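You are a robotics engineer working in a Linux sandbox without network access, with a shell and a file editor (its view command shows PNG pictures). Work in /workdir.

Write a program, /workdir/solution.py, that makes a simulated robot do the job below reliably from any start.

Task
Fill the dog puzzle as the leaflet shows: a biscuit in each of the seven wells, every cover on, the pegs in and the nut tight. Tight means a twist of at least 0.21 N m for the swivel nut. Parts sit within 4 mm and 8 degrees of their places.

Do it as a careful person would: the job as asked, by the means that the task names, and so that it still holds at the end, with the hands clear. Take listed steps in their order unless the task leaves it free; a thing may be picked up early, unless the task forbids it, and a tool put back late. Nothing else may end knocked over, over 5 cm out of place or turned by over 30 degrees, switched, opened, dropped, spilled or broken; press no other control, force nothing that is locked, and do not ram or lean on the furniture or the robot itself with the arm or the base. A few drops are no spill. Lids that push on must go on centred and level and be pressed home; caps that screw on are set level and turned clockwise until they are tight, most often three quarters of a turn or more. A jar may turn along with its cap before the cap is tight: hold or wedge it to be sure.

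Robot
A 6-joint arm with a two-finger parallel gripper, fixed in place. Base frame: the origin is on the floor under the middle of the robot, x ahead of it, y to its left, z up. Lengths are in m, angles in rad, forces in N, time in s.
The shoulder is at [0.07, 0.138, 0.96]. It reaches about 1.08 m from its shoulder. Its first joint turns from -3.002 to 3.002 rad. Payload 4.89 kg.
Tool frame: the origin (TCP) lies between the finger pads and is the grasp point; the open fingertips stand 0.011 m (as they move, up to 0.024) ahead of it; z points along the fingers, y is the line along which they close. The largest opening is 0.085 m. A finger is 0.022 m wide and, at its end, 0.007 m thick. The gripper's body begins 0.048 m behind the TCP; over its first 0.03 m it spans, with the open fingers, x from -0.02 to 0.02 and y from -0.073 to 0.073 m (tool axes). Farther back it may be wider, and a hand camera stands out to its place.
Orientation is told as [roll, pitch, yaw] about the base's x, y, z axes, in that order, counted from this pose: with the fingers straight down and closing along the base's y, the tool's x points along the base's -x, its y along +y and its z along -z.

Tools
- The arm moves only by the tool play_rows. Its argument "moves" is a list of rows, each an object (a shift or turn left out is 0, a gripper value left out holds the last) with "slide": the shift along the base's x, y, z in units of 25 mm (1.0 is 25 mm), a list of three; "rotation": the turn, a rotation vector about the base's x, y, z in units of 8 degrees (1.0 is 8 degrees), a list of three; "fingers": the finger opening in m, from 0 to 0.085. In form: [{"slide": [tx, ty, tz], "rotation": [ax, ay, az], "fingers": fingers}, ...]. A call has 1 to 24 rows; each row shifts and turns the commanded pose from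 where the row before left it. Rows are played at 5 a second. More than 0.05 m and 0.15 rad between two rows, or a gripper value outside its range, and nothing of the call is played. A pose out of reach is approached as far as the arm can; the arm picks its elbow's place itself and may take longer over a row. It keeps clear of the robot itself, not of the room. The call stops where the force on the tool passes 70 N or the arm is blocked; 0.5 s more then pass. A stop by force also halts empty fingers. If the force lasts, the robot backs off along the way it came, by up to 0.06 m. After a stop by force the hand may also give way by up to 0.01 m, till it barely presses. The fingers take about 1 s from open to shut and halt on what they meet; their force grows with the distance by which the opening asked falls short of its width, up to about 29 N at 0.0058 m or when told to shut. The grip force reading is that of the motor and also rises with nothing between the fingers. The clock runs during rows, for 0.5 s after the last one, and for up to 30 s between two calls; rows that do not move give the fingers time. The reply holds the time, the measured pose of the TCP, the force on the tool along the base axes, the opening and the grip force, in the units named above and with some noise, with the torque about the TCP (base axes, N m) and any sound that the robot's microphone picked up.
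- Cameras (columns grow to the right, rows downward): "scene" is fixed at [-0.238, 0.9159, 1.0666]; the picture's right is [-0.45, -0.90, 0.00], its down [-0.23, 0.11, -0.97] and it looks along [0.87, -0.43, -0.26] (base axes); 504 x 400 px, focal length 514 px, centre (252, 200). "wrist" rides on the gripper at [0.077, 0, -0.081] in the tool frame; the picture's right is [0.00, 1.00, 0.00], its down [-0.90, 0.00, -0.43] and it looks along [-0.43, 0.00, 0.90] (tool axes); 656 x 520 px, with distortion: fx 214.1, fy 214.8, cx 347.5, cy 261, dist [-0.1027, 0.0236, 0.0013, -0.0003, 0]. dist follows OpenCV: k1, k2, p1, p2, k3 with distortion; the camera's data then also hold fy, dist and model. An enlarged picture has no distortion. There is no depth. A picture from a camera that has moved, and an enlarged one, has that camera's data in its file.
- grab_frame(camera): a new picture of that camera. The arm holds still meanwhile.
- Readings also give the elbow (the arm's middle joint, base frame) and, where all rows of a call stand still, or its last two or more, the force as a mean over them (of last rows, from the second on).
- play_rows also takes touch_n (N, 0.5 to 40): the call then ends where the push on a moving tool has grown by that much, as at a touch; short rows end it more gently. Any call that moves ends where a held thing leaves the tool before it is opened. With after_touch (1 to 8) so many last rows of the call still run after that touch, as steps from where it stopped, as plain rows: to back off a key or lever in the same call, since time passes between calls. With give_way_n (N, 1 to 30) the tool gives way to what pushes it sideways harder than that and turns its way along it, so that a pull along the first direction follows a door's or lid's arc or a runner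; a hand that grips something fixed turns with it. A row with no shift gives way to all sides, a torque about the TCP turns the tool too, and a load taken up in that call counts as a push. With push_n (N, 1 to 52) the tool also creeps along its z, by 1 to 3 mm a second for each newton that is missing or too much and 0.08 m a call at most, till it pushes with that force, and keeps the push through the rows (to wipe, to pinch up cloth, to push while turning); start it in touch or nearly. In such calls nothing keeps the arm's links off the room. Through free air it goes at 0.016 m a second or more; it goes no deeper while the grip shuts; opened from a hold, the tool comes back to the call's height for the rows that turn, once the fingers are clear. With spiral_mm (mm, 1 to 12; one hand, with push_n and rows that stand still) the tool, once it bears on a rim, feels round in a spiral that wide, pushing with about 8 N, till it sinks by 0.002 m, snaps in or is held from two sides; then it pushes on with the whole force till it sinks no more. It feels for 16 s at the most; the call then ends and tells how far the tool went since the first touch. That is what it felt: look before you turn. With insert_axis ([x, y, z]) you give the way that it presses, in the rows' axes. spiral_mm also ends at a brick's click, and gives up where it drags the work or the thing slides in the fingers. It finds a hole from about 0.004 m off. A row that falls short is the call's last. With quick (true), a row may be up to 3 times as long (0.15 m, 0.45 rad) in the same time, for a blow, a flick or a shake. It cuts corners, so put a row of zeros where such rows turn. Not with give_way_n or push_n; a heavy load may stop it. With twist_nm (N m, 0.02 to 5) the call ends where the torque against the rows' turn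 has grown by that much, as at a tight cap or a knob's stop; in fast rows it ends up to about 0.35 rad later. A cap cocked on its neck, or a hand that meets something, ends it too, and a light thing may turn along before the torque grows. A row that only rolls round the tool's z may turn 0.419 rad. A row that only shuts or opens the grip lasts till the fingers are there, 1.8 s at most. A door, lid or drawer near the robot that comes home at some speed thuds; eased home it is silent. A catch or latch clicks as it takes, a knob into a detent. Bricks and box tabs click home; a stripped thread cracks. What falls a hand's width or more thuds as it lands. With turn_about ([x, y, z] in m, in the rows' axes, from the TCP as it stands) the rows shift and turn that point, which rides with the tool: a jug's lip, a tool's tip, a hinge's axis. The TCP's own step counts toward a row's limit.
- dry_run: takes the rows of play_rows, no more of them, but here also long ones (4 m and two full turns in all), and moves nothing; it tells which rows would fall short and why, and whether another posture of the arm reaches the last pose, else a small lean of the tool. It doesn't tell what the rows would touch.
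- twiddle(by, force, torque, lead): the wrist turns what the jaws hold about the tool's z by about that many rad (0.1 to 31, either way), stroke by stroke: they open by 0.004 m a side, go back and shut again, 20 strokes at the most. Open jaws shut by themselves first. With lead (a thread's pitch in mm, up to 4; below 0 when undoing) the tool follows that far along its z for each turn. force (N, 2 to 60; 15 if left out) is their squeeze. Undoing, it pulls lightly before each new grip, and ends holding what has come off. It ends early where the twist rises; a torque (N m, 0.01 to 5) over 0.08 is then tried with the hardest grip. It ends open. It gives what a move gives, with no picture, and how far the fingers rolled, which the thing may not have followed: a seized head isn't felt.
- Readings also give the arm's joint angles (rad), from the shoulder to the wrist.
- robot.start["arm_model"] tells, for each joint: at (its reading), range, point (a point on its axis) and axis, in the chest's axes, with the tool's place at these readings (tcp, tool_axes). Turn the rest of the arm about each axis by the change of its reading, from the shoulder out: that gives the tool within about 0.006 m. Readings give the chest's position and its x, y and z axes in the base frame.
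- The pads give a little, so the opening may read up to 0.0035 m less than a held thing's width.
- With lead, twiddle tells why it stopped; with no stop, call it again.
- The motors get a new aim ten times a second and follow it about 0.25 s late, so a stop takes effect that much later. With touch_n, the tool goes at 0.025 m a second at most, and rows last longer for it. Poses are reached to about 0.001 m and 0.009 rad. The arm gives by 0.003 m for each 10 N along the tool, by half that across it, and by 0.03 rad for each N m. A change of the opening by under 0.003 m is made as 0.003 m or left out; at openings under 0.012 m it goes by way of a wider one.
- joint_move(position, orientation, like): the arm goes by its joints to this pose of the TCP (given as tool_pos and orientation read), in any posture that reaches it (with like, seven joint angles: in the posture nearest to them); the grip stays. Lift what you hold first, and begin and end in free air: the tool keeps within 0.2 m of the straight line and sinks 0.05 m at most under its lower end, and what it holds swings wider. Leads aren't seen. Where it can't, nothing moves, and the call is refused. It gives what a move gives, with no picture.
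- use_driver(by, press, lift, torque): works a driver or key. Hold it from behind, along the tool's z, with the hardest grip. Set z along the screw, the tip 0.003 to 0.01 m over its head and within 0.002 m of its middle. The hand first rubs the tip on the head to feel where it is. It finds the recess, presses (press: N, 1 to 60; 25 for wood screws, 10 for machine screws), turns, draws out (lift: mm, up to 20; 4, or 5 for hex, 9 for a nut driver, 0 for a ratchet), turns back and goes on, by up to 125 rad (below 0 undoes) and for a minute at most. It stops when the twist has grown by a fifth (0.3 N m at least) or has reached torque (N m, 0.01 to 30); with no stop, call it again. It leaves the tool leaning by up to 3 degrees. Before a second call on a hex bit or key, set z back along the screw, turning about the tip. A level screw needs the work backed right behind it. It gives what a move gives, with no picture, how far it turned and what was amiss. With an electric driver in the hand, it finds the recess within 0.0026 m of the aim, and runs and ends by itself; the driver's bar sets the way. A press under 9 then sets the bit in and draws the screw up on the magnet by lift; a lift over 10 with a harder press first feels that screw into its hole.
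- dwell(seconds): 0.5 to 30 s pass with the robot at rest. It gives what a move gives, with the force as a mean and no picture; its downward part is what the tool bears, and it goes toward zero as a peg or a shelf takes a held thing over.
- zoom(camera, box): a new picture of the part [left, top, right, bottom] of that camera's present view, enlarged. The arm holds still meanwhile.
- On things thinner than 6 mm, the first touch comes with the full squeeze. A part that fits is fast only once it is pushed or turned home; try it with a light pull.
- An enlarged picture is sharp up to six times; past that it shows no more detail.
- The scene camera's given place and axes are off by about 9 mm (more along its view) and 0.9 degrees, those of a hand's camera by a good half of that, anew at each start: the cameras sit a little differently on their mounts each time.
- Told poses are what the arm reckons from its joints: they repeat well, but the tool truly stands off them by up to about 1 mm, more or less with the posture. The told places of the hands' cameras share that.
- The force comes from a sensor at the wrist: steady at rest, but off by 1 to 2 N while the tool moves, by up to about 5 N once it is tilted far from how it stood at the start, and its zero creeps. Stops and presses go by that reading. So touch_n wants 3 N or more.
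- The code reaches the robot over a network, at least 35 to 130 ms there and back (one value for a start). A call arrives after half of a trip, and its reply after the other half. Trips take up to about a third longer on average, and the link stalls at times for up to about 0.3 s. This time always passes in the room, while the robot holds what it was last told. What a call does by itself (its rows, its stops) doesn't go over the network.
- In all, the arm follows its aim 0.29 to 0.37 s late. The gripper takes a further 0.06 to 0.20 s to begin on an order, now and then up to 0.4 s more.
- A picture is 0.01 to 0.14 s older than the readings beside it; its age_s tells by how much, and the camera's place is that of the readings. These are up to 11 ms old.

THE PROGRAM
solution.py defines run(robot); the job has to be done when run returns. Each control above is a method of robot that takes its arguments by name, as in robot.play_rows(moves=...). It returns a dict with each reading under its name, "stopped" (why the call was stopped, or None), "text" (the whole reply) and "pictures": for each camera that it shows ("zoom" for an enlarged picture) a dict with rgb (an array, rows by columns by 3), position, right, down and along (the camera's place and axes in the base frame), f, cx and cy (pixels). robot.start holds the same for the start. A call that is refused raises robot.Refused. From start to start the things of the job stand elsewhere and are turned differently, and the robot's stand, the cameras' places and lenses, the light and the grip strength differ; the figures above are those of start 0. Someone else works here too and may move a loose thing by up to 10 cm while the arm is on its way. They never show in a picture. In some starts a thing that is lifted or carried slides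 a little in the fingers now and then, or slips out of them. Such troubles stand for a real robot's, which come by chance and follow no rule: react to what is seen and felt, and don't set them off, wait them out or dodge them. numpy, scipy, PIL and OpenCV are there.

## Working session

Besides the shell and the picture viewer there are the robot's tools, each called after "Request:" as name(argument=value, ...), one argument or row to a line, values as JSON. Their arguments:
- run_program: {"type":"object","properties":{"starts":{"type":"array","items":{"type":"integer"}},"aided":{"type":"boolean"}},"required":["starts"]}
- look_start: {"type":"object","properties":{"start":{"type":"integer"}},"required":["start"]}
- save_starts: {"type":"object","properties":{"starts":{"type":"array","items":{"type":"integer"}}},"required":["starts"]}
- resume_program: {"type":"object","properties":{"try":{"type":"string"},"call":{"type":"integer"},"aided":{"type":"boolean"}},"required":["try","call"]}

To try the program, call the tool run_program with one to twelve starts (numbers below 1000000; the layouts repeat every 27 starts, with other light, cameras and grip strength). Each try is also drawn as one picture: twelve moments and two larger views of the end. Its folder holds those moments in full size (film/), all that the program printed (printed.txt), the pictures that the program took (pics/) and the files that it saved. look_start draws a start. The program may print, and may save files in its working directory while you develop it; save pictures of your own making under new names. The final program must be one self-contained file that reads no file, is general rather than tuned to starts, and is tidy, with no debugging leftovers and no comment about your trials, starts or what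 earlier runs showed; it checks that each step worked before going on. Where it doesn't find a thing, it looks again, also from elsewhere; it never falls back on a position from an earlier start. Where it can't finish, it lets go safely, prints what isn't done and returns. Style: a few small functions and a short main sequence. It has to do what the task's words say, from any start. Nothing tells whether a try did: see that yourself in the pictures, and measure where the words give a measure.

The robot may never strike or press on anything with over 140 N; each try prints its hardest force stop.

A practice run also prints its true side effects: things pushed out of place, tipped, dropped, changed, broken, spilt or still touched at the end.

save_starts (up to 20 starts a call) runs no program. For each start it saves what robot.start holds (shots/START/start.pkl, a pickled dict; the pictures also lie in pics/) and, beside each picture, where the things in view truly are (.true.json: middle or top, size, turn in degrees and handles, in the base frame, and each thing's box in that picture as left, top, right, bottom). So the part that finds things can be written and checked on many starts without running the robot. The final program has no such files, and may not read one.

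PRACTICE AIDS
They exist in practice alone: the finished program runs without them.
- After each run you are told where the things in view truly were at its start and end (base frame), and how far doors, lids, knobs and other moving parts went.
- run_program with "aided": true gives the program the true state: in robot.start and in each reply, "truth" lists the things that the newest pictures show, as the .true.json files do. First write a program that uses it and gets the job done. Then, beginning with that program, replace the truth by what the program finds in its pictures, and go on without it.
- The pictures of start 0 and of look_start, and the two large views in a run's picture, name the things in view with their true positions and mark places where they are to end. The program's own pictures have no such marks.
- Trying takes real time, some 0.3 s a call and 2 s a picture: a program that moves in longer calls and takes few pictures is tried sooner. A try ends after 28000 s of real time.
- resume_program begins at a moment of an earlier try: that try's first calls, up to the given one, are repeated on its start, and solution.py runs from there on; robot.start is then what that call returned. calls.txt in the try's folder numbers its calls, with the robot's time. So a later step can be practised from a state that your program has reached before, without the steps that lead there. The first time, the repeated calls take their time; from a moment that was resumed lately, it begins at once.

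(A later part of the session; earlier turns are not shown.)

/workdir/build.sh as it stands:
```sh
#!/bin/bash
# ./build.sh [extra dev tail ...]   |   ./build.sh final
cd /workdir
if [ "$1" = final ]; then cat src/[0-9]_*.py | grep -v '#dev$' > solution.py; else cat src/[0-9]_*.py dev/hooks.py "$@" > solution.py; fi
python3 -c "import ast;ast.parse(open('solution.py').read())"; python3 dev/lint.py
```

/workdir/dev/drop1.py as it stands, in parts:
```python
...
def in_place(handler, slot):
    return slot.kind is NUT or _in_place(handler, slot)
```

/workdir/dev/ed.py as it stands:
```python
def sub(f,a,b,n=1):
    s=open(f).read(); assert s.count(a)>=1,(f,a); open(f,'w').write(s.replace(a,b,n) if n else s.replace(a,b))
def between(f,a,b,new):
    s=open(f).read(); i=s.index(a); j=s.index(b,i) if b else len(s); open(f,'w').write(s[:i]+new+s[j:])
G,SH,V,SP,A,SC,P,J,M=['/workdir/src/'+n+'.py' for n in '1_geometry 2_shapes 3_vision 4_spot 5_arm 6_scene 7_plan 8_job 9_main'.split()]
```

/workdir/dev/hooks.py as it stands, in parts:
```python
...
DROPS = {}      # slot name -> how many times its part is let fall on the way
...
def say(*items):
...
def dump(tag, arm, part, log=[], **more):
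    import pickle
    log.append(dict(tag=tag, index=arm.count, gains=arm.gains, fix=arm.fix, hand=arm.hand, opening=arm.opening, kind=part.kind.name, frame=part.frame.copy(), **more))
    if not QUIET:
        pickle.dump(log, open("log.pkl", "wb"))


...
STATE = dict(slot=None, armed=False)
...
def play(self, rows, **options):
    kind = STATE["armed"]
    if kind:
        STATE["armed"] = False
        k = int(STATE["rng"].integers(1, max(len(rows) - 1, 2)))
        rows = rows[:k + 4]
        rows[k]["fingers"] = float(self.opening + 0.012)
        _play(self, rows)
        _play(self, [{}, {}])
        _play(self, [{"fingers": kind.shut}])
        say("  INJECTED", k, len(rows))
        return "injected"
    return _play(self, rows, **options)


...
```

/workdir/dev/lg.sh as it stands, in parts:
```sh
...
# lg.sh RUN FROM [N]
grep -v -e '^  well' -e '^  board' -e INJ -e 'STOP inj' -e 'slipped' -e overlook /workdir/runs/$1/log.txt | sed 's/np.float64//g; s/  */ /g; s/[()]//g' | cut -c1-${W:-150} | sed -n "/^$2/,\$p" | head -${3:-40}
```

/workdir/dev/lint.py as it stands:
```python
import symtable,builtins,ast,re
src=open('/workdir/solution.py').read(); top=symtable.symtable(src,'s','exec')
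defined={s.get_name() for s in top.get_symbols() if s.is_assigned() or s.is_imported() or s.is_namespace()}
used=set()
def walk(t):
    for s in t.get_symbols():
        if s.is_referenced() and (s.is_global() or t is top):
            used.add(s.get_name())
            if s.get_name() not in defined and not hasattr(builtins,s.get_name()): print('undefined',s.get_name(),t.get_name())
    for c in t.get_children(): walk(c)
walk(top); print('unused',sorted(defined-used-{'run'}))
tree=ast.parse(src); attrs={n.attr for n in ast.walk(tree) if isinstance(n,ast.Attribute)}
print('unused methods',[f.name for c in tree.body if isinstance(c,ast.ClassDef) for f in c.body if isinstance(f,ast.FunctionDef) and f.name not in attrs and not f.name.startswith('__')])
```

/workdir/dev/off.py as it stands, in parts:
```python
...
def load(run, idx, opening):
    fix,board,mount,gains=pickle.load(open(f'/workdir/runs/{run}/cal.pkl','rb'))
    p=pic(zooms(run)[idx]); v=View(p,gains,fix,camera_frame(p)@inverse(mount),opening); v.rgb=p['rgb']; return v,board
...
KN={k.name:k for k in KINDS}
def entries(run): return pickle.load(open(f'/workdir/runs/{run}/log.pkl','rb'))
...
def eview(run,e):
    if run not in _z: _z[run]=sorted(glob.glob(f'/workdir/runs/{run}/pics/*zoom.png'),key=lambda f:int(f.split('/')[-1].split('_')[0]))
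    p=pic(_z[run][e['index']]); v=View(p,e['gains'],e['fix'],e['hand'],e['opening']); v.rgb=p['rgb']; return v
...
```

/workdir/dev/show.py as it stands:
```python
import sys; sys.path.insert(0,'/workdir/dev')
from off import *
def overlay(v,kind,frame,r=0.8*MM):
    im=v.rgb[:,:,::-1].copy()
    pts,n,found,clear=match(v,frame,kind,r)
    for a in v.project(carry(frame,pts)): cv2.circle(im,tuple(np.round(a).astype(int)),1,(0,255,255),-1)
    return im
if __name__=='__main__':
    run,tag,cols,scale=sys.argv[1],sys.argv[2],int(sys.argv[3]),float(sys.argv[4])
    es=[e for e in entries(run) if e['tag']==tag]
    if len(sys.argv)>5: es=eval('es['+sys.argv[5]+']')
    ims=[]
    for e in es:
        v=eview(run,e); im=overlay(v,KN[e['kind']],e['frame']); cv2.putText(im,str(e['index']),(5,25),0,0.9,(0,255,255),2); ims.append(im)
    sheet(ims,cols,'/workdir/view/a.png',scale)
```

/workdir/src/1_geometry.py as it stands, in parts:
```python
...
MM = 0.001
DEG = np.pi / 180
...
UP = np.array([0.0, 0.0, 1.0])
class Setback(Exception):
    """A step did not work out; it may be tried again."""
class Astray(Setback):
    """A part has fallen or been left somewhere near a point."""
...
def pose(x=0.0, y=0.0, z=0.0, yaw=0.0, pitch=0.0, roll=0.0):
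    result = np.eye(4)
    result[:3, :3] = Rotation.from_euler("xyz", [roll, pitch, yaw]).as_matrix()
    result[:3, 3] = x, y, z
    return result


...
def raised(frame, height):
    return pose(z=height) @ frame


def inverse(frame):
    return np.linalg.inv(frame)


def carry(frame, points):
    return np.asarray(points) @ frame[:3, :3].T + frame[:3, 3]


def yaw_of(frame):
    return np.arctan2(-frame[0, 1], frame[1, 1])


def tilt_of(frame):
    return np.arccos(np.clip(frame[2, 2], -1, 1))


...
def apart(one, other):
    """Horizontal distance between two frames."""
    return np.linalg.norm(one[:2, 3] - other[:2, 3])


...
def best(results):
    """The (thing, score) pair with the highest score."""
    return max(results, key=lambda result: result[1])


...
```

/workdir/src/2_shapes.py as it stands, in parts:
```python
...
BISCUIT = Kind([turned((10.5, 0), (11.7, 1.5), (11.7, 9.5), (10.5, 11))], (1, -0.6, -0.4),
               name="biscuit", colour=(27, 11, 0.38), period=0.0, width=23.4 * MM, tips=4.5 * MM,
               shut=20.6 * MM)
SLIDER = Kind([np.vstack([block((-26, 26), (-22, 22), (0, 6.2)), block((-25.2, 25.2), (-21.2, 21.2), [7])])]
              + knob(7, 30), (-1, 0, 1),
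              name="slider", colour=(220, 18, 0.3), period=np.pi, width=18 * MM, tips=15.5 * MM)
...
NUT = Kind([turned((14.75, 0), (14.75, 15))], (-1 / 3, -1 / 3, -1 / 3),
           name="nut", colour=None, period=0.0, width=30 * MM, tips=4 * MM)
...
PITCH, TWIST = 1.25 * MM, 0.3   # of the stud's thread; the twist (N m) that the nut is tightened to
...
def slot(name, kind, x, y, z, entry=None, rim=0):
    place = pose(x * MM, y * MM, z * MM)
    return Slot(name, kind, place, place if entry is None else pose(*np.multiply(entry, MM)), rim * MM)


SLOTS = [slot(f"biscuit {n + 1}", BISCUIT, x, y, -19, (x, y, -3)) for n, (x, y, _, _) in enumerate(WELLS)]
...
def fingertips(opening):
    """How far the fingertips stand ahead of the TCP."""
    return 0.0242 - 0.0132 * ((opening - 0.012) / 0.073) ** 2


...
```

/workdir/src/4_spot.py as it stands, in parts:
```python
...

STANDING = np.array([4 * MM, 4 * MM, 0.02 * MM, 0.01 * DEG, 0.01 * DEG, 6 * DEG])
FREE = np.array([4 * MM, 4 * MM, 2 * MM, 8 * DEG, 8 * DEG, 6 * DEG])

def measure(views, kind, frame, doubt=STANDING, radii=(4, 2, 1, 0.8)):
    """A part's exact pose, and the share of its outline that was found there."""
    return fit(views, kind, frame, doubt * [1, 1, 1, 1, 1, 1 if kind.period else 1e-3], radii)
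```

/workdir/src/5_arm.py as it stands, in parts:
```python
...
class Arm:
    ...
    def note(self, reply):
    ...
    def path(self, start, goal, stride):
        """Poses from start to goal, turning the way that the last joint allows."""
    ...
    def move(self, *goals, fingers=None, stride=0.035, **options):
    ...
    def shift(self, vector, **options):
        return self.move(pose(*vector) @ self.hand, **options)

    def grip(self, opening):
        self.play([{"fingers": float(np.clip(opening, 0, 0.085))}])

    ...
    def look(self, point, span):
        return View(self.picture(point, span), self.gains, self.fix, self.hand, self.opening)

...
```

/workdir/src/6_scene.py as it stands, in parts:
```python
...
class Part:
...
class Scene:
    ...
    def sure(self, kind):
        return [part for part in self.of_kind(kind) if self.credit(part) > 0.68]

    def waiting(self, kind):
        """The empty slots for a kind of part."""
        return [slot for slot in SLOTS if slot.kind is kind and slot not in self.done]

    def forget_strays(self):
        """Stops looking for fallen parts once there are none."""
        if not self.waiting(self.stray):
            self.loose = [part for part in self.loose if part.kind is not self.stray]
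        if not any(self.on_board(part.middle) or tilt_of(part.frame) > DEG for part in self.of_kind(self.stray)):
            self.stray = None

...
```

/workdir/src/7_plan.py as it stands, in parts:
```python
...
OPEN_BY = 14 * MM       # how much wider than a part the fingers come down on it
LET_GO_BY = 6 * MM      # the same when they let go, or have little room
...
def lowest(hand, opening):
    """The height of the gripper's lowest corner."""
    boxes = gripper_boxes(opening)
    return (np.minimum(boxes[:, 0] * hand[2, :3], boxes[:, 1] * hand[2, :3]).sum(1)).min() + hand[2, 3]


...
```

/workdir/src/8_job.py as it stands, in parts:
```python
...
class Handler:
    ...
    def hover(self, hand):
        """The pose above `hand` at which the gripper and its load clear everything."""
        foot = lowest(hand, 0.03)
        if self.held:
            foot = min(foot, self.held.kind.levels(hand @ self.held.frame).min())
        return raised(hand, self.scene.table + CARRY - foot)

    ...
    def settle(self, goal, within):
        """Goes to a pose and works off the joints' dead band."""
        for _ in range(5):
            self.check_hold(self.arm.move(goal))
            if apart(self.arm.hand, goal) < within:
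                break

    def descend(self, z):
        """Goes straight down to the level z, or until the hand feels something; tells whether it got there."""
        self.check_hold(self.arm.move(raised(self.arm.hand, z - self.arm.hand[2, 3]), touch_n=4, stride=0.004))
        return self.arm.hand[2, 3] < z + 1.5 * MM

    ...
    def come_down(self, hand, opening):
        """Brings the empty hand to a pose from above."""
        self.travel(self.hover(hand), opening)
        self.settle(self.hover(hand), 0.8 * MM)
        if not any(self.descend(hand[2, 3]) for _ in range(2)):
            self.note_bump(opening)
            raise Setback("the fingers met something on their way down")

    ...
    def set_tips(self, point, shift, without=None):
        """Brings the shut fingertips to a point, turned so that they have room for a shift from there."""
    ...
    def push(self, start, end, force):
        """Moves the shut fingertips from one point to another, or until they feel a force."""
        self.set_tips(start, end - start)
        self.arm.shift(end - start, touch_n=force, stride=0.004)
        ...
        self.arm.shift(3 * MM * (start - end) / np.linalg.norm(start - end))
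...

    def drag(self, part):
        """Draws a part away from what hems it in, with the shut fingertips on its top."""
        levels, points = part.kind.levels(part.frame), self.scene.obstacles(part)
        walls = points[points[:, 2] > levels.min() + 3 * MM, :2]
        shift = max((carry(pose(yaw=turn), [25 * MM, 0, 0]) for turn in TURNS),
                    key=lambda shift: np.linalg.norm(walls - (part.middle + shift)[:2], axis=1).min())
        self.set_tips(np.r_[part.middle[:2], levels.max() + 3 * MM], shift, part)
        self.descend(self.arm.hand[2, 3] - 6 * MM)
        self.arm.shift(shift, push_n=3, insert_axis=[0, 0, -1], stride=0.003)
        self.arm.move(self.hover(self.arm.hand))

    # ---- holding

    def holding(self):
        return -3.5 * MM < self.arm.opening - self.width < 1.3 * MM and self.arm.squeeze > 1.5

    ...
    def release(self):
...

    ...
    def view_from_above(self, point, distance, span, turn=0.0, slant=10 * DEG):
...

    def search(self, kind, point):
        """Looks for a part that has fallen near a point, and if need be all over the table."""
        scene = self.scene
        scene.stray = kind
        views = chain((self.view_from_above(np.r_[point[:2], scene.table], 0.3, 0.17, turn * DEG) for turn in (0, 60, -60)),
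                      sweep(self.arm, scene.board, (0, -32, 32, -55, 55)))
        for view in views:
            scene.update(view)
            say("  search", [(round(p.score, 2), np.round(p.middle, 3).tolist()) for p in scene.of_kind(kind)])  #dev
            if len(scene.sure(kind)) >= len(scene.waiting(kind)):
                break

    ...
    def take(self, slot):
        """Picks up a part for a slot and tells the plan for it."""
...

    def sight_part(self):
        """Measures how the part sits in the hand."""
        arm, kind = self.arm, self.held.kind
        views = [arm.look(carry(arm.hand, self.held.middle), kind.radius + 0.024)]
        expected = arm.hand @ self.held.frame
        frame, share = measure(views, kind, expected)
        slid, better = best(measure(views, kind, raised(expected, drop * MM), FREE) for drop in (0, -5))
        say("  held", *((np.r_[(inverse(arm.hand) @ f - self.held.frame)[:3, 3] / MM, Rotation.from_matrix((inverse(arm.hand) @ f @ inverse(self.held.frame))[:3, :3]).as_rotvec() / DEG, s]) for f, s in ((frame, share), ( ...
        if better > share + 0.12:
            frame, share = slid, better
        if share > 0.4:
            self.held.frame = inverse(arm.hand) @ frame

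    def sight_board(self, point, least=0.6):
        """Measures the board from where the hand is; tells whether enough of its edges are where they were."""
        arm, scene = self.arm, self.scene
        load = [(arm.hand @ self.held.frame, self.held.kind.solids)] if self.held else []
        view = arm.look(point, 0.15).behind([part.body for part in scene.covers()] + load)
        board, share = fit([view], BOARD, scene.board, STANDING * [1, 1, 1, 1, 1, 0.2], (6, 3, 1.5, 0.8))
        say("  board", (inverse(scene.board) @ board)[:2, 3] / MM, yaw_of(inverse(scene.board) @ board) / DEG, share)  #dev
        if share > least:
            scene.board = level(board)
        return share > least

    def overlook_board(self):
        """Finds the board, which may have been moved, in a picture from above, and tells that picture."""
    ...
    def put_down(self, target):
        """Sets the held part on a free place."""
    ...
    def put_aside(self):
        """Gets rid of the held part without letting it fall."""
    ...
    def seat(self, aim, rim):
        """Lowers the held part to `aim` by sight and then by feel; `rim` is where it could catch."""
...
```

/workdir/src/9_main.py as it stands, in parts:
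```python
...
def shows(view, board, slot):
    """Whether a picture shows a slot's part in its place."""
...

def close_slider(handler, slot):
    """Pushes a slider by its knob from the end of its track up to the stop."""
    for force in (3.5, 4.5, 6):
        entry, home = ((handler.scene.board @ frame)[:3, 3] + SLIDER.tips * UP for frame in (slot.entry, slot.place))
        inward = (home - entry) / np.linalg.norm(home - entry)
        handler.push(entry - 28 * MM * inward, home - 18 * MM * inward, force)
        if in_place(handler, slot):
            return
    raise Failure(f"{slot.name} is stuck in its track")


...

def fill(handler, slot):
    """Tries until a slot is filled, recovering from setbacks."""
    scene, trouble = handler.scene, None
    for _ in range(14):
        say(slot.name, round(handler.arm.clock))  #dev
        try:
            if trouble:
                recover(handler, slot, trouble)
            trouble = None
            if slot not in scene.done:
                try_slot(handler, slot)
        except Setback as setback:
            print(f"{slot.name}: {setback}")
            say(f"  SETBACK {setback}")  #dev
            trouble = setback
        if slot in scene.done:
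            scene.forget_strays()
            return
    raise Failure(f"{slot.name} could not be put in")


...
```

View /workdir/view/a.png

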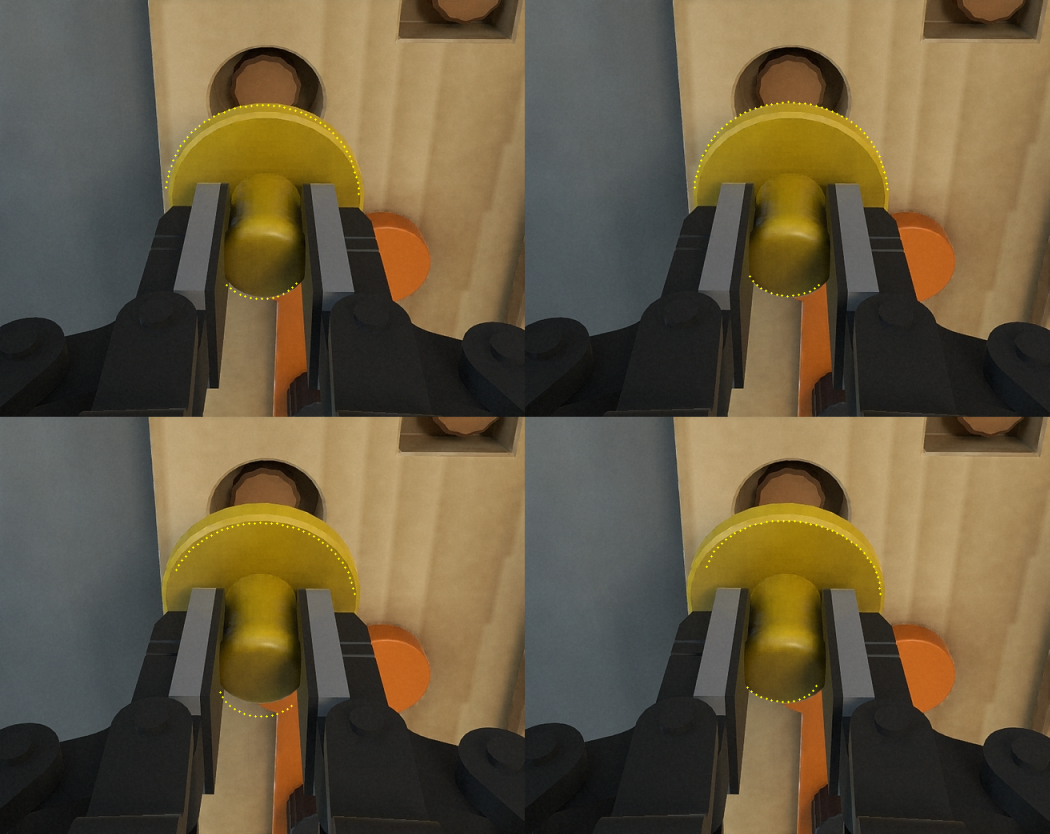

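```bash
cd /workdir; python3 - <<'E'
import re,glob
import numpy as np
for f in sorted(glob.glob('runs/017*/log.txt')+glob.glob('runs/013*/log.txt')):
    L=open(f).read().split('\n'); cur=None
    for i,l in enumerate(L):
        if l and not l.startswith(' '): cur=l
        if l.startswith('  held'):
            v=np.array([float(x) for x in re.findall(r'-?\d+\.?\d*(?:e-?\d+)?',l)])
            if len(v)<14: continue
            a,b=v[:7],v[7:14]
            if abs(a[0])>1.3 or abs(a[1])>1.8 or a[6]<0.7 or b[6]>a[6]+0.12:
                nxt=[re.sub(' +',' ',x) for x in L[i+1:i+6] if x.startswith(('  down','  SPI'))]
                print(f[5:16],cur,a[[0,1,5,6]],b.round(1).tolist(),nxt[0][:32] if nxt else '',len(nxt))
E
grep -h -B1 LOST runs/017*/log.txt | grep -v '^--' | cut -c1-80 | head -0; python3 - <<'E'
import pickle
f=open('/workdir/runs/017_start30/replies.pkl','rb'); pickle.load(f); prev=[]
try:
    while True:
        n,a,r=pickle.load(f)
        if 'left the tool' in (r.get('stopped') or ''): print(len(a['moves']), r['text'][:420].replace('\n',' | ')); print(prev[-1])
        prev.append((n,r.get('clock'),r.get('tool_pos')))
except EOFError: pass
E
```

```text
013_start0/ peg 1 322 [-0.75 -0.31  0.    0.62] [1.1, -0.3, -3.5, 0.1, 0.4, 0.0, 0.9]  down [ 0.7 -0.12 -1.96] [0. 0.1 1
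013_start0/ peg 3 376 [ 0.17 -0.29  0.    0.51] [1.3, -0.2, -2.0, 0.3, 0.2, 0.0, 0.6]  down [-0.1371 -0.33 0.09 ] [ 0. 1
013_start0/ square lid 647 [ 0.39  0.08 -0.47  0.82] [1.1, -0.0, -1.1, -0.1, -0.4, -0.4, 1.0]  down [0.37 0.83 2.66] [0.5 0. 0 1
013_start2/ slider 2 246 [-0.    0.21  0.09  0.76] [-0.0, 0.2, 1.2, -0.1, -3.6, 0.0, 0.9]  down [-0.31 0.42 1.74] [ 0.1 -0 1
013_start7/ peg 1 345 [ 0.17 -0.23  0.    0.86] [1.2, -0.1, -1.6, 0.9, 0.5, 0.1, 1.0]  down [-0.29 -0.41 -1.59] [ 2.4  1
017_start28 biscuit 5 112 [-1.6   0.47  0.    0.82] [0.9, 0.3, -3.2, -0.3, -3.2, -0.0, 1.0]  down [-0.8389 -0.2613 -0.4482]  1
017_start28 bone 322 [-0.59  0.56  0.75  0.48] [-0.2, 0.6, -3.8, 0.8, 0.3, 0.1, 0.8]  down [ 0.304 -0.0989 -0.7563] [ 1
017_start28 peg 2 383 [-2.11  0.37 -0.    0.74] [-0.7, 0.3, -2.4, -0.1, 0.3, 0.0, 0.9]  down [-0.6259 -0.3192 -0.6505]  1
017_start28 round lid 662 [-1.41  0.36  0.    0.94] [-0.6, 0.3, -0.4, -0.2, -1.4, 0.0, 0.9]  down [-0.2525 -0.1722 0.1361] [ 1
017_start30 biscuit 2 197 [0.21 0.76 0.   0.87] [1.3, 0.5, -1.0, -3.2, -5.2, 0.2, 1.0]  down [ 0.2353 -0.0626 0.083 ] [ 1
017_start30 peg 3 469 [1.59 0.69 0.   0.63] [0.4, 0.6, 0.9, -0.3, 1.4, 0.3, 1.0]  0
017_start30 peg 3 604 [ 0.25  1.29 -0.    0.49] [1.0, 1.0, -1.9, 0.2, 1.2, 0.2, 0.9]  0
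017_start30 round lid 930 [3.16 0.9  0.   0.72] [-0.4, 1.0, -0.6, 1.2, 0.2, -0.0, 0.8]  down [0.19 1.21 5.98] [-0.1 -0. 2
017_start30 round lid 930 [-0.62  0.35 -0.    0.5 ] [-2.0, 0.2, -7.0, 0.7, 15.3, 0.0, 0.6]  down [-0.42 0.2 2.59] [-0.5 -0. 1
017_start31 biscuit 5 55 [ 0.26 -0.46  0.    0.84] [2.9, -0.5, -3.0, -0.0, -3.8, -0.0, 1.0]  down [ 0.1457 -0.114 0.3417] [- 1
017_start31 biscuit 6 91 [ 0.2  -0.51 -0.    0.68] [1.5, -0.3, -1.8, 0.7, -0.6, 0.0, 0.8]  down [ 0.3782 -0.1704 -0.372 ]  1
017_start31 biscuit 4 133 [ 0.12 -0.34 -0.    0.82] [1.1, -0.2, -1.4, 1.5, 1.2, 0.0, 1.0]  down [-0.03 0.25 -0.45] [-0.3 - 1
017_start31 slider 1 236 [ 1.88 -0.33 -1.09  0.6 ] [0.6, -0.3, 2.9, 1.2, -0.1, -0.7, 0.9]  down [ 0.6517 0.1003 -0.2954] [ 1
017_start31 slider 2 274 [-0.53 -0.31 -0.11  0.84] [0.3, -0.4, -0.7, -0.3, -2.1, -0.2, 1.0]  down [0.5484 0.2202 0.5266] [0. 1
017_start31 bone 314 [-0.28 -0.4  -0.01  0.7 ] [0.1, -0.3, -1.9, 0.4, -0.2, 0.1, 0.8]  down [ 0.3446 0.3484 -1.0234] [ 1
017_start31 peg 2 371 [-1.43 -0.27 -0.    0.65] [1.0, -0.4, -4.6, -0.2, -0.0, 0.0, 1.0]  down [ 0.58 -0.14 -1.34] [-0.7  1
017_start31 peg 3 397 [-0.43 -0.35 -0.    0.82] [1.1, -0.5, -1.7, -0.2, -0.2, -0.0, 1.0]  down [ 0.59 -0.02 -1.15] [-0.1  1
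017_start31 square lid 658 [ 0.59  0.07 -0.71  0.71] [1.4, 0.1, -2.0, 0.9, 0.4, -0.4, 0.9]  down [ 0.8228 0.1632 -0.9848] [ 1
017_start31 hexagonal lid 685 [ 1.4  -0.36  1.57  0.73] [0.6, -0.3, 1.8, 0.2, -1.2, 1.5, 0.9]  down [ 1.36 0.08 -0.03] [-0.1 0 1
017_start32 biscuit 4 173 [ 1.39 -0.69 -0.    0.94] [2.4, -0.7, -1.4, -1.6, -0.2, 0.0, 1.0]  down [-0.4809 0.533 0.068 ] [-0 1
017_start32 slider 1 235 [ 1.39 -0.37 -0.08  0.87] [1.7, -0.4, 0.5, 0.2, -3.0, -0.3, 0.9]  down [ 0.3135 -0.0711 0.4182] [ 1
017_start32 slider 2 274 [ 2.08 -0.7  -0.26  0.88] [2.1, -0.7, 1.4, 0.2, -3.7, -0.2, 0.9]  down [ 0.4929 -0.1707 -0.0572]  1
017_start32 bone 311 [ 1.47 -0.68 -0.13  0.72] [1.6, -0.6, -1.0, -0.7, 0.1, -0.2, 0.8]  down [0.135 0.387 0.4317] [ 0.8 1
017_start32 peg 1 346 [ 0.66 -0.23  0.    0.64] [1.5, 0.5, -1.7, 1.8, 0.7, 0.1, 1.0]  down [ 0.47 -0.16 13.87] [0. 0. 1
017_start32 peg 2 377 [ 0.19 -0.28  0.    0.76] [1.0, 0.5, -1.5, 1.4, 0.6, 0.1, 1.0]  down [ 0.79 0.71 16.23] [ 0.1 0 1
017_start32 peg 3 413 [ 0.89  0.01 -0.    0.55] [1.2, 0.8, -1.0, 2.1, 0.7, -0.3, 0.9]  down [ 0.4882 0.3075 -0.6367] [ 1
017_start33 biscuit 1 83 [-1.51 -0.13 -0.    0.72] [0.1, -0.2, -1.8, -0.6, -1.4, 0.1, 0.9]  down [ 0.1077 -0.1734 0.0758] [ 1
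017_start33 bone 335 [-1.46  0.15  0.17  0.74] [-1.4, 0.0, -1.1, 0.4, 0.4, 0.1, 0.8]  down [ 0.3694 -0.0382 0.1124] [ 1
017_start33 peg 1 370 [-0.09 -0.52  0.    0.78] [0.0, -1.0, -0.6, -1.4, 0.5, 0.2, 1.0]  down [ 0.12 -0.36 16.29] [0.2 0 1
017_start33 peg 3 435 [-0.54 -0.5   0.    0.84] [0.2, -0.9, -1.4, -1.5, 0.5, 0.4, 1.0]  down [ 0.98 -0.18 4.53] [ 0.8 - 1
017_start35 biscuit 6 60 [ 0.57 -0.5  -0.    0.61] [1.5, -0.7, -0.7, -1.7, -4.2, 0.0, 0.6]  down [0.4424 0.2482 0.1575] [-0 1
017_start35 bone 322 [ 0.3  -0.64 -0.04  0.57] [0.4, -0.4, -1.1, 1.0, 0.1, 0.0, 0.8]  down [ 0.1438 0.1181 -0.4809] [ 1
017_start36 biscuit 3 115 [ 0.67 -1.85  0.    0.9 ] [3.4, -1.5, -3.2, 0.9, -5.9, 0.0, 1.0]  down [-0.98 -0.37 0.03] [ 0.5 - 1
017_start36 biscuit 5 220 [ 1.16 -1.88  0.    0.77] [3.6, -1.5, -2.8, 1.2, -6.6, 0.0, 0.9]  down [ 1.0144 0.6143 -0.1643] [ 1
017_start36 bone 321 [ 0.43 -0.05  0.68  0.34] [0.4, -1.5, -5.9, 1.4, -0.4, 0.2, 0.7]  down [ 0.66 -0.09 11.43] [ 3.6  1
017_start36 peg 1 365 [ 0.36 -1.13  0.    0.63] [1.1, -0.5, -1.2, 1.6, -0.0, 0.1, 0.9]  down [ 0.74 0.28 14.42] [ 0.7 - 1
017_start36 peg 3 428 [-0.45 -1.23  0.    0.64] [1.0, -0.8, -1.9, 0.7, -0.1, 0.0, 0.8]  down [ 0.2 -0.08 3.37] [ 1.3 -1 1
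017_start36 round lid 678 [ 0.14 -1.52  0.    0.68] [0.8, -1.5, -0.9, 0.0, -0.9, 0.0, 0.9]  down [0.46 0.1 4.08] [ 0.5 -0.4 2
017_start36 square lid 721 [ 0.78 -1.1  -0.4   0.72] [1.6, -1.3, -1.8, -0.6, 0.2, -0.4, 0.9]  down [0.82 0.35 3.38] [ 1.4 -0. 1
017_start36 hexagonal lid 751 [-0.05 -1.91 -0.28  0.67] [1.8, -1.1, 0.3, 1.0, -4.6, 0.2, 0.7]  down [ 1.03 -0.27 -0.01] [ 3.1  1
017_start37 bone 304 [ 1.44 -1.34  0.03  0.75] [1.6, -1.6, -0.5, -2.4, -0.2, -0.3, 0.8]  down [ 0.45 -0.25 16.18] [ 0.1  1
017_start37 peg 2 380 [ 0.51 -0.78 -0.    0.69] [0.1, -0.2, 0.3, 1.9, 0.6, -0.1, 0.9]  down [ 0.3978 -0.0883 0.1635] [ 1
017_start37 peg 3 411 [ 0.07 -0.95 -0.    0.62] [0.4, -0.2, -0.4, 1.4, 0.2, -0.0, 0.6]  down [ 0.22 -0.08 6.33] [-1.2 - 1
017_start41 square lid 670 [ 1.57  1.26 -3.28  0.64] [-0.5, 0.7, 2.2, -0.5, 2.8, -3.2, 1.0]  down [0.1359 0.0687 0.1343] [ 0 1
017_start42 bone 283 [ 0.06  0.68 -0.23  0.62] [0.2, 0.7, -1.6, 0.4, -0.3, -0.2, 0.9]  down [-0.16 -0.02 21.45] [ 0.4  1
017_start44 biscuit 6 57 [ 1.78 -0.72  0.    0.94] [2.2, -0.7, -0.8, -0.2, 0.2, 0.0, 1.0]  down [ 0.6884 0.7356 -0.5572] [ 1
017_start44 biscuit 1 81 [ 1.36 -0.73 -0.    0.94] [2.6, -0.6, -1.4, -0.4, -2.4, 0.0, 1.0]  down [ 0.7098 0.6078 -0.1505] [ 1
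017_start44 peg 3 416 [ 0.25 -0.2   0.    0.63] [1.0, 0.6, -1.6, 1.9, 0.8, 0.0, 0.8]  down [-0.17 -0.09 -1.46] [ 1.1  1
017_start46 biscuit 3 30 [-0.88 -1.43 -0.    0.47] [2.5, -0.8, -4.3, -0.7, -1.7, 0.0, 1.0]  down [0.1343 0.5175 0.2569] [-0 1
017_start46 peg 2 385 [ 0.   -0.77  0.    0.66] [1.4, -0.8, -0.8, 0.0, 1.1, 0.2, 1.0]  0
017_start46 peg 2 438 [ 0.06 -0.76 -0.    0.54] [0.7, -0.4, -1.5, 0.0, 0.8, 0.0, 0.9]  0
18 clock: 468.1 | tool_pos: [0.6468, 0.5843, 0.8718] | orientation: [-0.002, 0.007, 0.65] | contact_force: [0.5, -0.6, -0.5] | ft_torque: [0.12, 0.05, -0.02] | gripper_width: 0.0 | grip_force: 29.1 | joint angles: [0.621, 0.927, 0.0, 0.904, 1.826, 1.573, -0.028] | elbow: [0.3319, 0.203, 1.2149] | joints allow a turn about the tool's z of: [2.967, -2.967] | chest position: [-0.0, -0.0001, 0.9601] | chest axes: [[1.0, 0.0001, 0.0], [-0.0001, 1
('play_rows', 464.3, [0.8016, 0.2216, 0.7961])
13 clock: 553.2 | tool_pos: [0.4577, 0.6609, 0.8725] | orientation: [0.004, 0.005, 0.909] | contact_force: [0.2, -1.0, -0.5] | ft_torque: [0.12, -0.01, -0.01] | gripper_width: 0.0 | grip_force: 27.6 | joint angles: [0.853, 0.777, 0.0, 1.18, 1.951, 1.567, -0.056] | elbow: [0.251, 0.2291, 1.263] | joints allow a turn about the tool's z of: [2.967, -2.967] | chest position: [0.0001, -0.0002, 0.9601] | chest axes: [[1.0, -0.0001, -0.0001], [0.00
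('play_rows', 550.9, [0.3061, 0.6733, 0.7968])
13 clock: 694.9 | tool_pos: [0.5765, 0.5847, 0.8445] | orientation: [0.002, 0.002, 0.731] | contact_force: [-0.1, -1.0, -0.8] | ft_torque: [0.18, -0.01, 0.01] | gripper_width: 0.0 | grip_force: 31.7 | joint angles: [0.674, 0.824, 0.0, 1.173, 1.993, 1.569, -0.058] | elbow: [0.2993, 0.2, 1.2489] | joints allow a turn about the tool's z of: [2.967, -2.967] | chest position: [-0.0, -0.0002, 0.9601] | chest axes: [[1.0, 0.0001, 0.0], [-0.0001, 1.
('play_rows', 691.7, [0.6371, 0.3097, 0.7681])
```

```bash
cd /workdir; cat > /tmp/e4.py <<'E'
import sys; sys.path.insert(0,'/workdir/dev')
from ed import *
sub(J,'''        frame, share = measure(views, kind, expected)
        slid, better = best(measure(views, kind, raised(expected, drop * MM), FREE) for drop in (0, -5))
''','''        frame, share = best(measure(views, kind, expected, STANDING, (reach, 1.5, 1, 0.8)) for reach in (1.8, 4))
        slid, better = best(measure(views, kind, raised(expected, drop * MM), FREE, (2.5, 1.5, 1, 0.8))
                            for drop in (2, -1, -4, -7))
''')
sub(J,'''        self.descend(self.arm.hand[2, 3] - 6 * MM)
        self.arm.shift(shift, push_n=3, insert_axis=[0, 0, -1], stride=0.003)
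        self.arm.move(self.hover(self.arm.hand))
''','''        self.descend(self.arm.hand[2, 3] - 6 * MM)
        self.stroke(shift)

    def stroke(self, shift):
        """Shifts the fingertips while they bear lightly on something, and lifts them."""
        self.arm.shift(shift, push_n=3, insert_axis=[0, 0, -1], stride=0.003)
        self.arm.move(self.hover(self.arm.hand))
''')
sub(J,"if len(scene.sure(kind)) >= len(scene.waiting(kind)):","if not scene.lacks(kind):")
sub(SC,'''    def forget_strays(self):''','''    def lacks(self, kind):
        return len(self.sure(kind)) < len(self.waiting(kind))

    def forget_strays(self):''')
between(M,"def close_slider(","def fill(",'''def under_way(handler, slot):
    """Looks whether a slider or the nut is anywhere between where it is set down and its place."""
    middle = (handler.scene.board @ (slot.entry + slot.place) / 2)[:3, 3]
    view = handler.view_from_above(middle, 0.19, slot.kind.radius + 0.05)
    steps = np.linspace(slot.place, slot.entry, int(np.linalg.norm(slot.entry - slot.place) / (3 * MM)) + 2)
    return any(shows(view, handler.scene.board, replace(slot, place=step)) for step in steps)


def feel_well(handler, slot):
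    """Feels whether a biscuit has fallen into a well, and lays it flat if it stands on its edge."""
    arm, board = handler.arm, handler.scene.board
    flat = carry(board @ slot.place, BISCUIT.height * UP)
    for turn in np.array([0, 90, 180, 270, 45, 225, 135, 315]) * DEG:
        handler.set_tips(flat + 17 * MM * UP, board[:3, 0] * MM)
        level = arm.hand[2, 3] + flat[2] - lowest(arm.hand, 0)
        empty = any(handler.descend(level - 4 * MM) for _ in range(2))
        say("  felt", slot.name, (arm.hand[2, 3] - level) / MM, arm.force)  #dev
        if arm.hand[2, 3] < level + 2.5 * MM:
            arm.move(handler.hover(arm.hand))
            return not empty
        handler.stroke(board[:3, :3] @ carry(pose(yaw=turn), [9 * MM, 0, 0]))
    return False


def close_slider(handler, slot, force):
    """Pushes a slider by its knob from the end of its track up to the stop."""
    entry, home = ((handler.scene.board @ frame)[:3, 3] + SLIDER.tips * UP for frame in (slot.entry, slot.place))
    inward = (home - entry) / np.linalg.norm(home - entry)
    handler.push(entry - 28 * MM * inward, home - 18 * MM * inward, force)


def tighten(handler, slot):
    """Screws the nut down until it bears the twist without turning."""
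    def hand_at(foot):
        height = max(foot, slot.place[2, 3]) + NUT.tips + fingertips(NUT.width)
        return pose(*carry(scene.board, [*slot.place[:2, 3], height]), yaw_of(arm.hand))

    arm, scene, foot = handler.arm, handler.scene, slot.entry[2, 3]
    if not handler.held:
        foot = (foot + slot.place[2, 3]) / 2
        handler.come_down(hand_at(foot), NUT.width + OPEN_BY)
    handler.held = None
    arm.grip(NUT.width + 2 * LET_GO_BY)
    for _ in range(6):
        handler.settle(hand_at(foot), 0.5 * MM)
        reply = arm.note(arm.robot.twiddle(by=31, force=20, torque=TWIST, lead=PITCH / MM))
        foot -= reply["fingers rolled"] / (2 * np.pi) * PITCH
        say("  twiddle", reply["fingers rolled"], reply["strokes"], reply["stopped"], (arm.hand - hand_at(foot))[:3, 3] / MM, arm.opening / MM)  #dev
        if "twist" in (reply["stopped"] or "") and abs(reply["fingers rolled"]) < 0.5:
            arm.move(handler.hover(arm.hand))
            return
    raise Setback("the nut does not get tight")


def finish(handler, slot, force=3.5):
    """Gets a part home from where it was set down, and checks that it is in its place."""
    if slot.kind is NUT:
        tighten(handler, slot)
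    elif handler.held:
        handler.release()
    if slot.kind is SLIDER:
        close_slider(handler, slot, force)
    if not in_place(handler, slot):
        raise Astray(f"the {slot.kind.name} is not in its place", (handler.scene.board @ slot.place)[:3, 3])
    handler.scene.done.append(slot)


def try_slot(handler, slot):
    """One try at getting a part into a slot; it may only get as far as a better place to grip it."""
    choice = handler.take(slot)
    if choice.direct:
        handler.seat(inverse(handler.scene.board) @ choice.target, slot.rim)
        finish(handler, slot)
    else:
        handler.put_down(choice.target)


def recover(handler, slot, trouble):
    """Frees the hand and accounts for the parts that are missing; one may have got into its place."""
    scene, kind = handler.scene, slot.kind
    if handler.held:
        handler.put_aside()
    handler.arm.move(handler.hover(handler.arm.hand))
    view = handler.overlook_board()
    point = trouble.point if isinstance(trouble, Astray) else (scene.board @ slot.place)[:3, 3]
    if kind in (SLIDER, NUT):
        if under_way(handler, slot):
            return finish(handler, slot, force=6)
    elif kind is not BISCUIT:
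        scene.done += [other for other in scene.waiting(kind) if shows(view, scene.board, other) and in_place(handler, other)]
    if isinstance(trouble, Astray) or scene.lacks(kind):
        handler.search(kind, point)
    for well in sorted(scene.waiting(BISCUIT), key=lambda well: apart(scene.board @ well.place, pose(*point))):
        if scene.lacks(BISCUIT) and feel_well(handler, well):
            scene.done.append(well)


''')
E
python3 /tmp/e4.py; ./build.sh; cat > dev/t11.py <<'E'
import sys,re; sys.path.insert(0,'/workdir/dev')
from show import *
from multiprocessing import Pool
def one(run):
    out=[]
    for e in entries(run):
        if e['tag']!='held': continue
        v=[eview(run,e)]; k=KN[e['kind']]; ex=e['frame']; hi=inverse(e['hand'])
        def old(ex):
            f,s=measure(v,k,ex); g,b=best(measure(v,k,raised(ex,d*MM),FREE) for d in (0,-5))
            return (g,b) if b>s+0.12 else (f,s)
        def new(ex):
            f,s=best(measure(v,k,ex,STANDING,(r,1.5,1,0.8)) for r in (1.8,4)); g,b=best(measure(v,k,raised(ex,d*MM),FREE,(2.5,1.5,1,0.8)) for d in (2,-1,-4,-7))
            return (g,b) if b>s+0.12 else (f,s)
        rs=[fn(raised(ex,z*MM)) for z in (0,5) for fn in (old,new)]
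        out.append((run,e['kind'],[np.r_[(hi@f-hi@ex)[:3,3]/MM,tilt_of(inverse(ex)@f)/DEG,s] for f,s in rs]))
    return out
if __name__=='__main__':
    res=sum(Pool(6).map(one,[r.split('/')[-1] for r in sorted(glob.glob('/workdir/runs/017*'))]),[])
    pickle.dump(res,open('/tmp/held.pkl','wb'))
    A=np.array([r[2] for r in res]); print(len(A))
    for i,n in enumerate(('old','new','old+5','new+5')):
        d=A[:,i]-A[:,1]; print(n,'|dx| to new: >0.8',(abs(d[:,0])>0.8).sum(),'>1.5',(abs(d[:,0])>1.5).sum(),'|x|>2',(abs(A[:,i,0])>2).sum(),'tilt>4',(A[:,i,3]>4).sum(),'share',A[:,i,4].mean().round(3))
    for r in res:
        if abs(r[2][3][0]-r[2][1][0])>1.5 or abs(r[2][0][0]-r[2][1][0])>1.5: print(r[0][4:],r[1],*[np.round(x[[0,2,3,4]],1) for x in r[2]])
E
nproc; time python3 dev/t11.py
```

```text
unused ['_', '_note']
unused methods []
2
215
old |dx| to new: >0.8 6 >1.5 3 |x|>2 6 tilt>4 3 share 0.916
new |dx| to new: >0.8 0 >1.5 0 |x|>2 4 tilt>4 4 share 0.919
old+5 |dx| to new: >0.8 58 >1.5 12 |x|>2 14 tilt>4 19 share 0.935
new+5 |dx| to new: >0.8 54 >1.5 18 |x|>2 20 tilt>4 25 share 0.944
start28 biscuit [ 0.9 -3.2  3.2  1. ] [ 1.5 -3.8  4.5  1. ] [-0.3 -1.8  0.3  1. ] [-0.5 -1.6  0.8  1. ]
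start28 biscuit [-0.9  0.1  0.   0.9] [-0.9  0.1  0.   0.9] [ 0.1 -1.2  1.2  1. ] [ 0.7 -1.9  2.1  1. ]
start30 peg [ 1.  -1.9  1.3  0.9] [-1.1 -0.3  3.   1. ] [-2.9  1.3  4.5  1. ] [-4.6  2.6  5.8  1. ]
start30 round lid [3.2 0.  0.  0.7] [-0.6  0.   0.   0.9] [1.1 5.  0.  0.6] [-0.5  0.   1.2  0.9]
start30 round lid [-2.  -7.  15.3  0.6] [ -0.5 -10.   15.4   0.8] [-2.8  5.   0.   0.6] [-2.8  5.   0.   0.6]
start31 biscuit [ 0.1 -0.   0.   0.8] [ 0.1 -0.   0.   0.8] [ 1.8 -1.9  5.3  0.9] [ 1.9 -1.9  5.2  0.9]
start32 biscuit [ 0.9 -0.   0.   0.9] [ 0.9 -0.   0.   0.9] [ 1.7 -1.1  2.2  0.9] [ 2.5 -2.1  3.   0.9]
start33 biscuit [-0.8  0.   0.   0.9] [-0.8  0.   0.   0.9] [ 0.6 -1.8  3.8  1. ] [ 0.8 -2.   4.1  1. ]
start36 biscuit [0.7 0.  0.  0.9] [0.7 0.  0.  0.9] [ 2.2 -1.9  2.9  1. ] [ 2.8 -2.5  4.1  1. ]
start36 biscuit [0.9 0.  0.  0.9] [0.9 0.  0.  0.9] [ 1.9 -1.3  2.   1. ] [ 2.6 -2.1  3.1  1. ]
start36 biscuit [1.2 0.  0.  0.8] [1.2 0.  0.  0.8] [ 2.5 -1.6  3.9  0.8] [ 3.2 -2.4  5.3  0.9]
start37 biscuit [ 0.9 -0.   0.   0.9] [ 0.9 -0.   0.   0.9] [ 2.2 -1.2  4.3  1. ] [ 2.5 -1.6  5.5  1. ]
start37 biscuit [1.1 0.  0.  1. ] [1.1 0.  0.  1. ] [ 1.7 -0.6  1.7  1. ] [ 2.8 -1.8  5.1  1. ]
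start41 biscuit [-0.7  0.   0.   0.9] [-0.7  0.   0.   0.9] [ 0.1 -0.9  0.9  1. ] [ 0.8 -1.7  2.5  1. ]
start42 biscuit [-0.5 -0.   0.   0.9] [-0.4 -0.   0.   0.9] [ 0.9 -1.5  4.3  1. ] [ 1.3 -1.9  5.4  1. ]
start44 biscuit [ 1.8 -0.2  0.   0.9] [ 1.8 -0.2  0.   0.9] [ 2.2 -0.8  0.3  1. ] [ 3.4 -2.3  2.6  0.9]
start44 biscuit [ 1.  -0.1  0.   0.9] [ 1.  -0.1  0.   0.9] [ 1.6 -0.7  2.6  0.9] [ 2.5 -1.7  5.1  0.9]
start46 biscuit [0.5 0.  0.  0.9] [0.5 0.  0.  0.9] [-0.4  0.8  3.   0.9] [ 2.  -1.5  4.   0.9]
start46 peg [ 0.7 -1.5  0.8  0.9] [ 1.4 -2.2  0.4  0.9] [-2.6  0.6  3.7  0.9] [-4.6  1.9  5.4  1. ]
real	0m49.581s
user	1m35.346s
sys	0m0.554s
```

```bash
cd /workdir; python3 - <<'E'
s=open('dev/t11.py').read()
a=s.index("        def old(ex):"); b=s.index("        rs=[")
s=s[:a]+'''        def make(SL):
          def fn(ex):
            f,s=best(measure(v,k,ex,STANDING,(r,1.5,1,0.8)) for r in (1.8,4))
            for doubt in (SL,FREE):
                g,b=best(measure(v,k,raised(ex,d*MM),doubt,(2.5,1.5,1,0.8)) for d in (0,-3.5,-7))
                if b>s+0.12: f,s=g,b
            return f,s
          return fn
        old=make(STANDING*[1,1,100,1,1,1]); new=make(STANDING*[0.03,1,100,1,1,1])
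'''+s[b:]
s=s[:s.index("    for r in res:")]+'''    for kn in ('biscuit','peg','bone','slider','nut','lid'):
        m=np.array([kn in r[1] for r in res]); print(kn, *[(n, np.abs(A[m,i+2,0]-A[m,i,0]).mean().round(2), np.abs(A[m,i+2,0]-A[m,i,0]).max().round(1), np.abs(A[m,i+2,2]-A[m,i,2]).max().round(1)) for i,n in enumerate(('freex','fixedx'))])
'''
open('dev/t11.py','w').write(s)
E
python3 dev/t11.py | sed 's/np.float64//g'
```

```text
215
old |dx| to new: >0.8 6 >1.5 1 |x|>2 4 tilt>4 2 share 0.917
new |dx| to new: >0.8 0 >1.5 0 |x|>2 6 tilt>4 3 share 0.916
old+5 |dx| to new: >0.8 23 >1.5 2 |x|>2 5 tilt>4 0 share 0.933
new+5 |dx| to new: >0.8 53 >1.5 15 |x|>2 16 tilt>4 12 share 0.928
biscuit ('freex', (0.43), (1.6), (1.8)) ('fixedx', (0.88), (2.5), (3.3))
peg ('freex', (0.36), (1.0), (1.7)) ('fixedx', (0.33), (1.2), (1.8))
bone ('freex', (0.05), (0.1), (1.0)) ('fixedx', (0.08), (0.4), (1.3))
slider ('freex', (0.19), (0.5), (1.2)) ('fixedx', (0.29), (1.3), (1.6))
nut ('freex', (0.26), (0.6), (0.8)) ('fixedx', (0.46), (1.2), (1.6))
lid ('freex', (0.19), (0.7), (1.2)) ('fixedx', (0.33), (2.2), (15.0))
```

```bash
cd /workdir; cat > /tmp/e5.py <<'E'
import sys; sys.path.insert(0,'/workdir/dev')
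from ed import *
sub(SP,"FREE = np.array(","SLID = STANDING * [1, 1, 100, 1, 1, 1]\nFREE = np.array(")
sub(SP,"STANDING = np.array(","# How far a part's six coordinates may be off: upright on a known level, upright at any, or lying any way\nSTANDING = np.array(")
between(J,"    def sight_part(","    def sight_board(",'''    def sight_part(self):
        """Measures how the part sits in the hand, where it may have slid down or tipped."""
        arm, kind = self.arm, self.held.kind
        views = [arm.look(carry(arm.hand, self.held.middle), kind.radius + 0.024)]
        expected = arm.hand @ self.held.frame
        frame, share = best(measure(views, kind, expected, STANDING, (reach, 1.5, 1, 0.8)) for reach in (1.8, 4))
        for doubt in (SLID, FREE):
            other, more = best(measure(views, kind, raised(expected, -drop * MM), doubt, (2.5, 1.5, 1, 0.8))
                               for drop in (0, 3.5, 7))
            if more > share + 0.12:
                frame, share = other, more
        say("  held", np.r_[(inverse(arm.hand) @ frame - self.held.frame)[:3, 3] / MM, Rotation.from_matrix((inverse(arm.hand) @ frame @ inverse(self.held.frame))[:3, :3]).as_rotvec() / DEG, share]); dump("held", arm, Part(kind, expected))  #dev
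        if share > 0.4:
            self.held.frame = inverse(arm.hand) @ frame

''')
E
python3 /tmp/e5.py
cat > dev/drop2.py <<'E'
CAP = 2200
SEED = 2
_run2 = run
def run(robot):
    rng = np.random.default_rng(int(abs(robot.start["pictures"]["scene"]["rgb"].sum())) + SEED)
    names = [s.name for s in SLOTS]
    for name in list(rng.choice(names[:7], 3, replace=False)) + [rng.choice(names[7:9]), "bone"][:int(rng.integers(1, 3))] + list(rng.choice(names[10:13], 2, replace=False)) + ["nut"] + list(rng.choice(names[14:], 2, replace=False)):
        DROPS[str(name)] = 1
    _run2(robot)
def tighten(handler, slot):
    handler.release()
_in_place = in_place
def in_place(handler, slot):
    return slot.kind is NUT or _in_place(handler, slot)
E
python3 - <<'E'
import sys; sys.path.insert(0,'/workdir/dev')
from ed import *
# drops come in the later part of a carry, like the real ones, and the arm goes on for a while
sub('/workdir/dev/hooks.py','k = int(STATE["rng"].integers(1, max(len(rows) - 1, 2)))','k = int(STATE["rng"].integers(max(min(len(rows) // 3, len(rows) - 2), 1), max(min(len(rows) - 1, 20), 2)))')
E
./build.sh dev/drop2.py
```

```text
unused ['_', '_note']
unused methods []
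```

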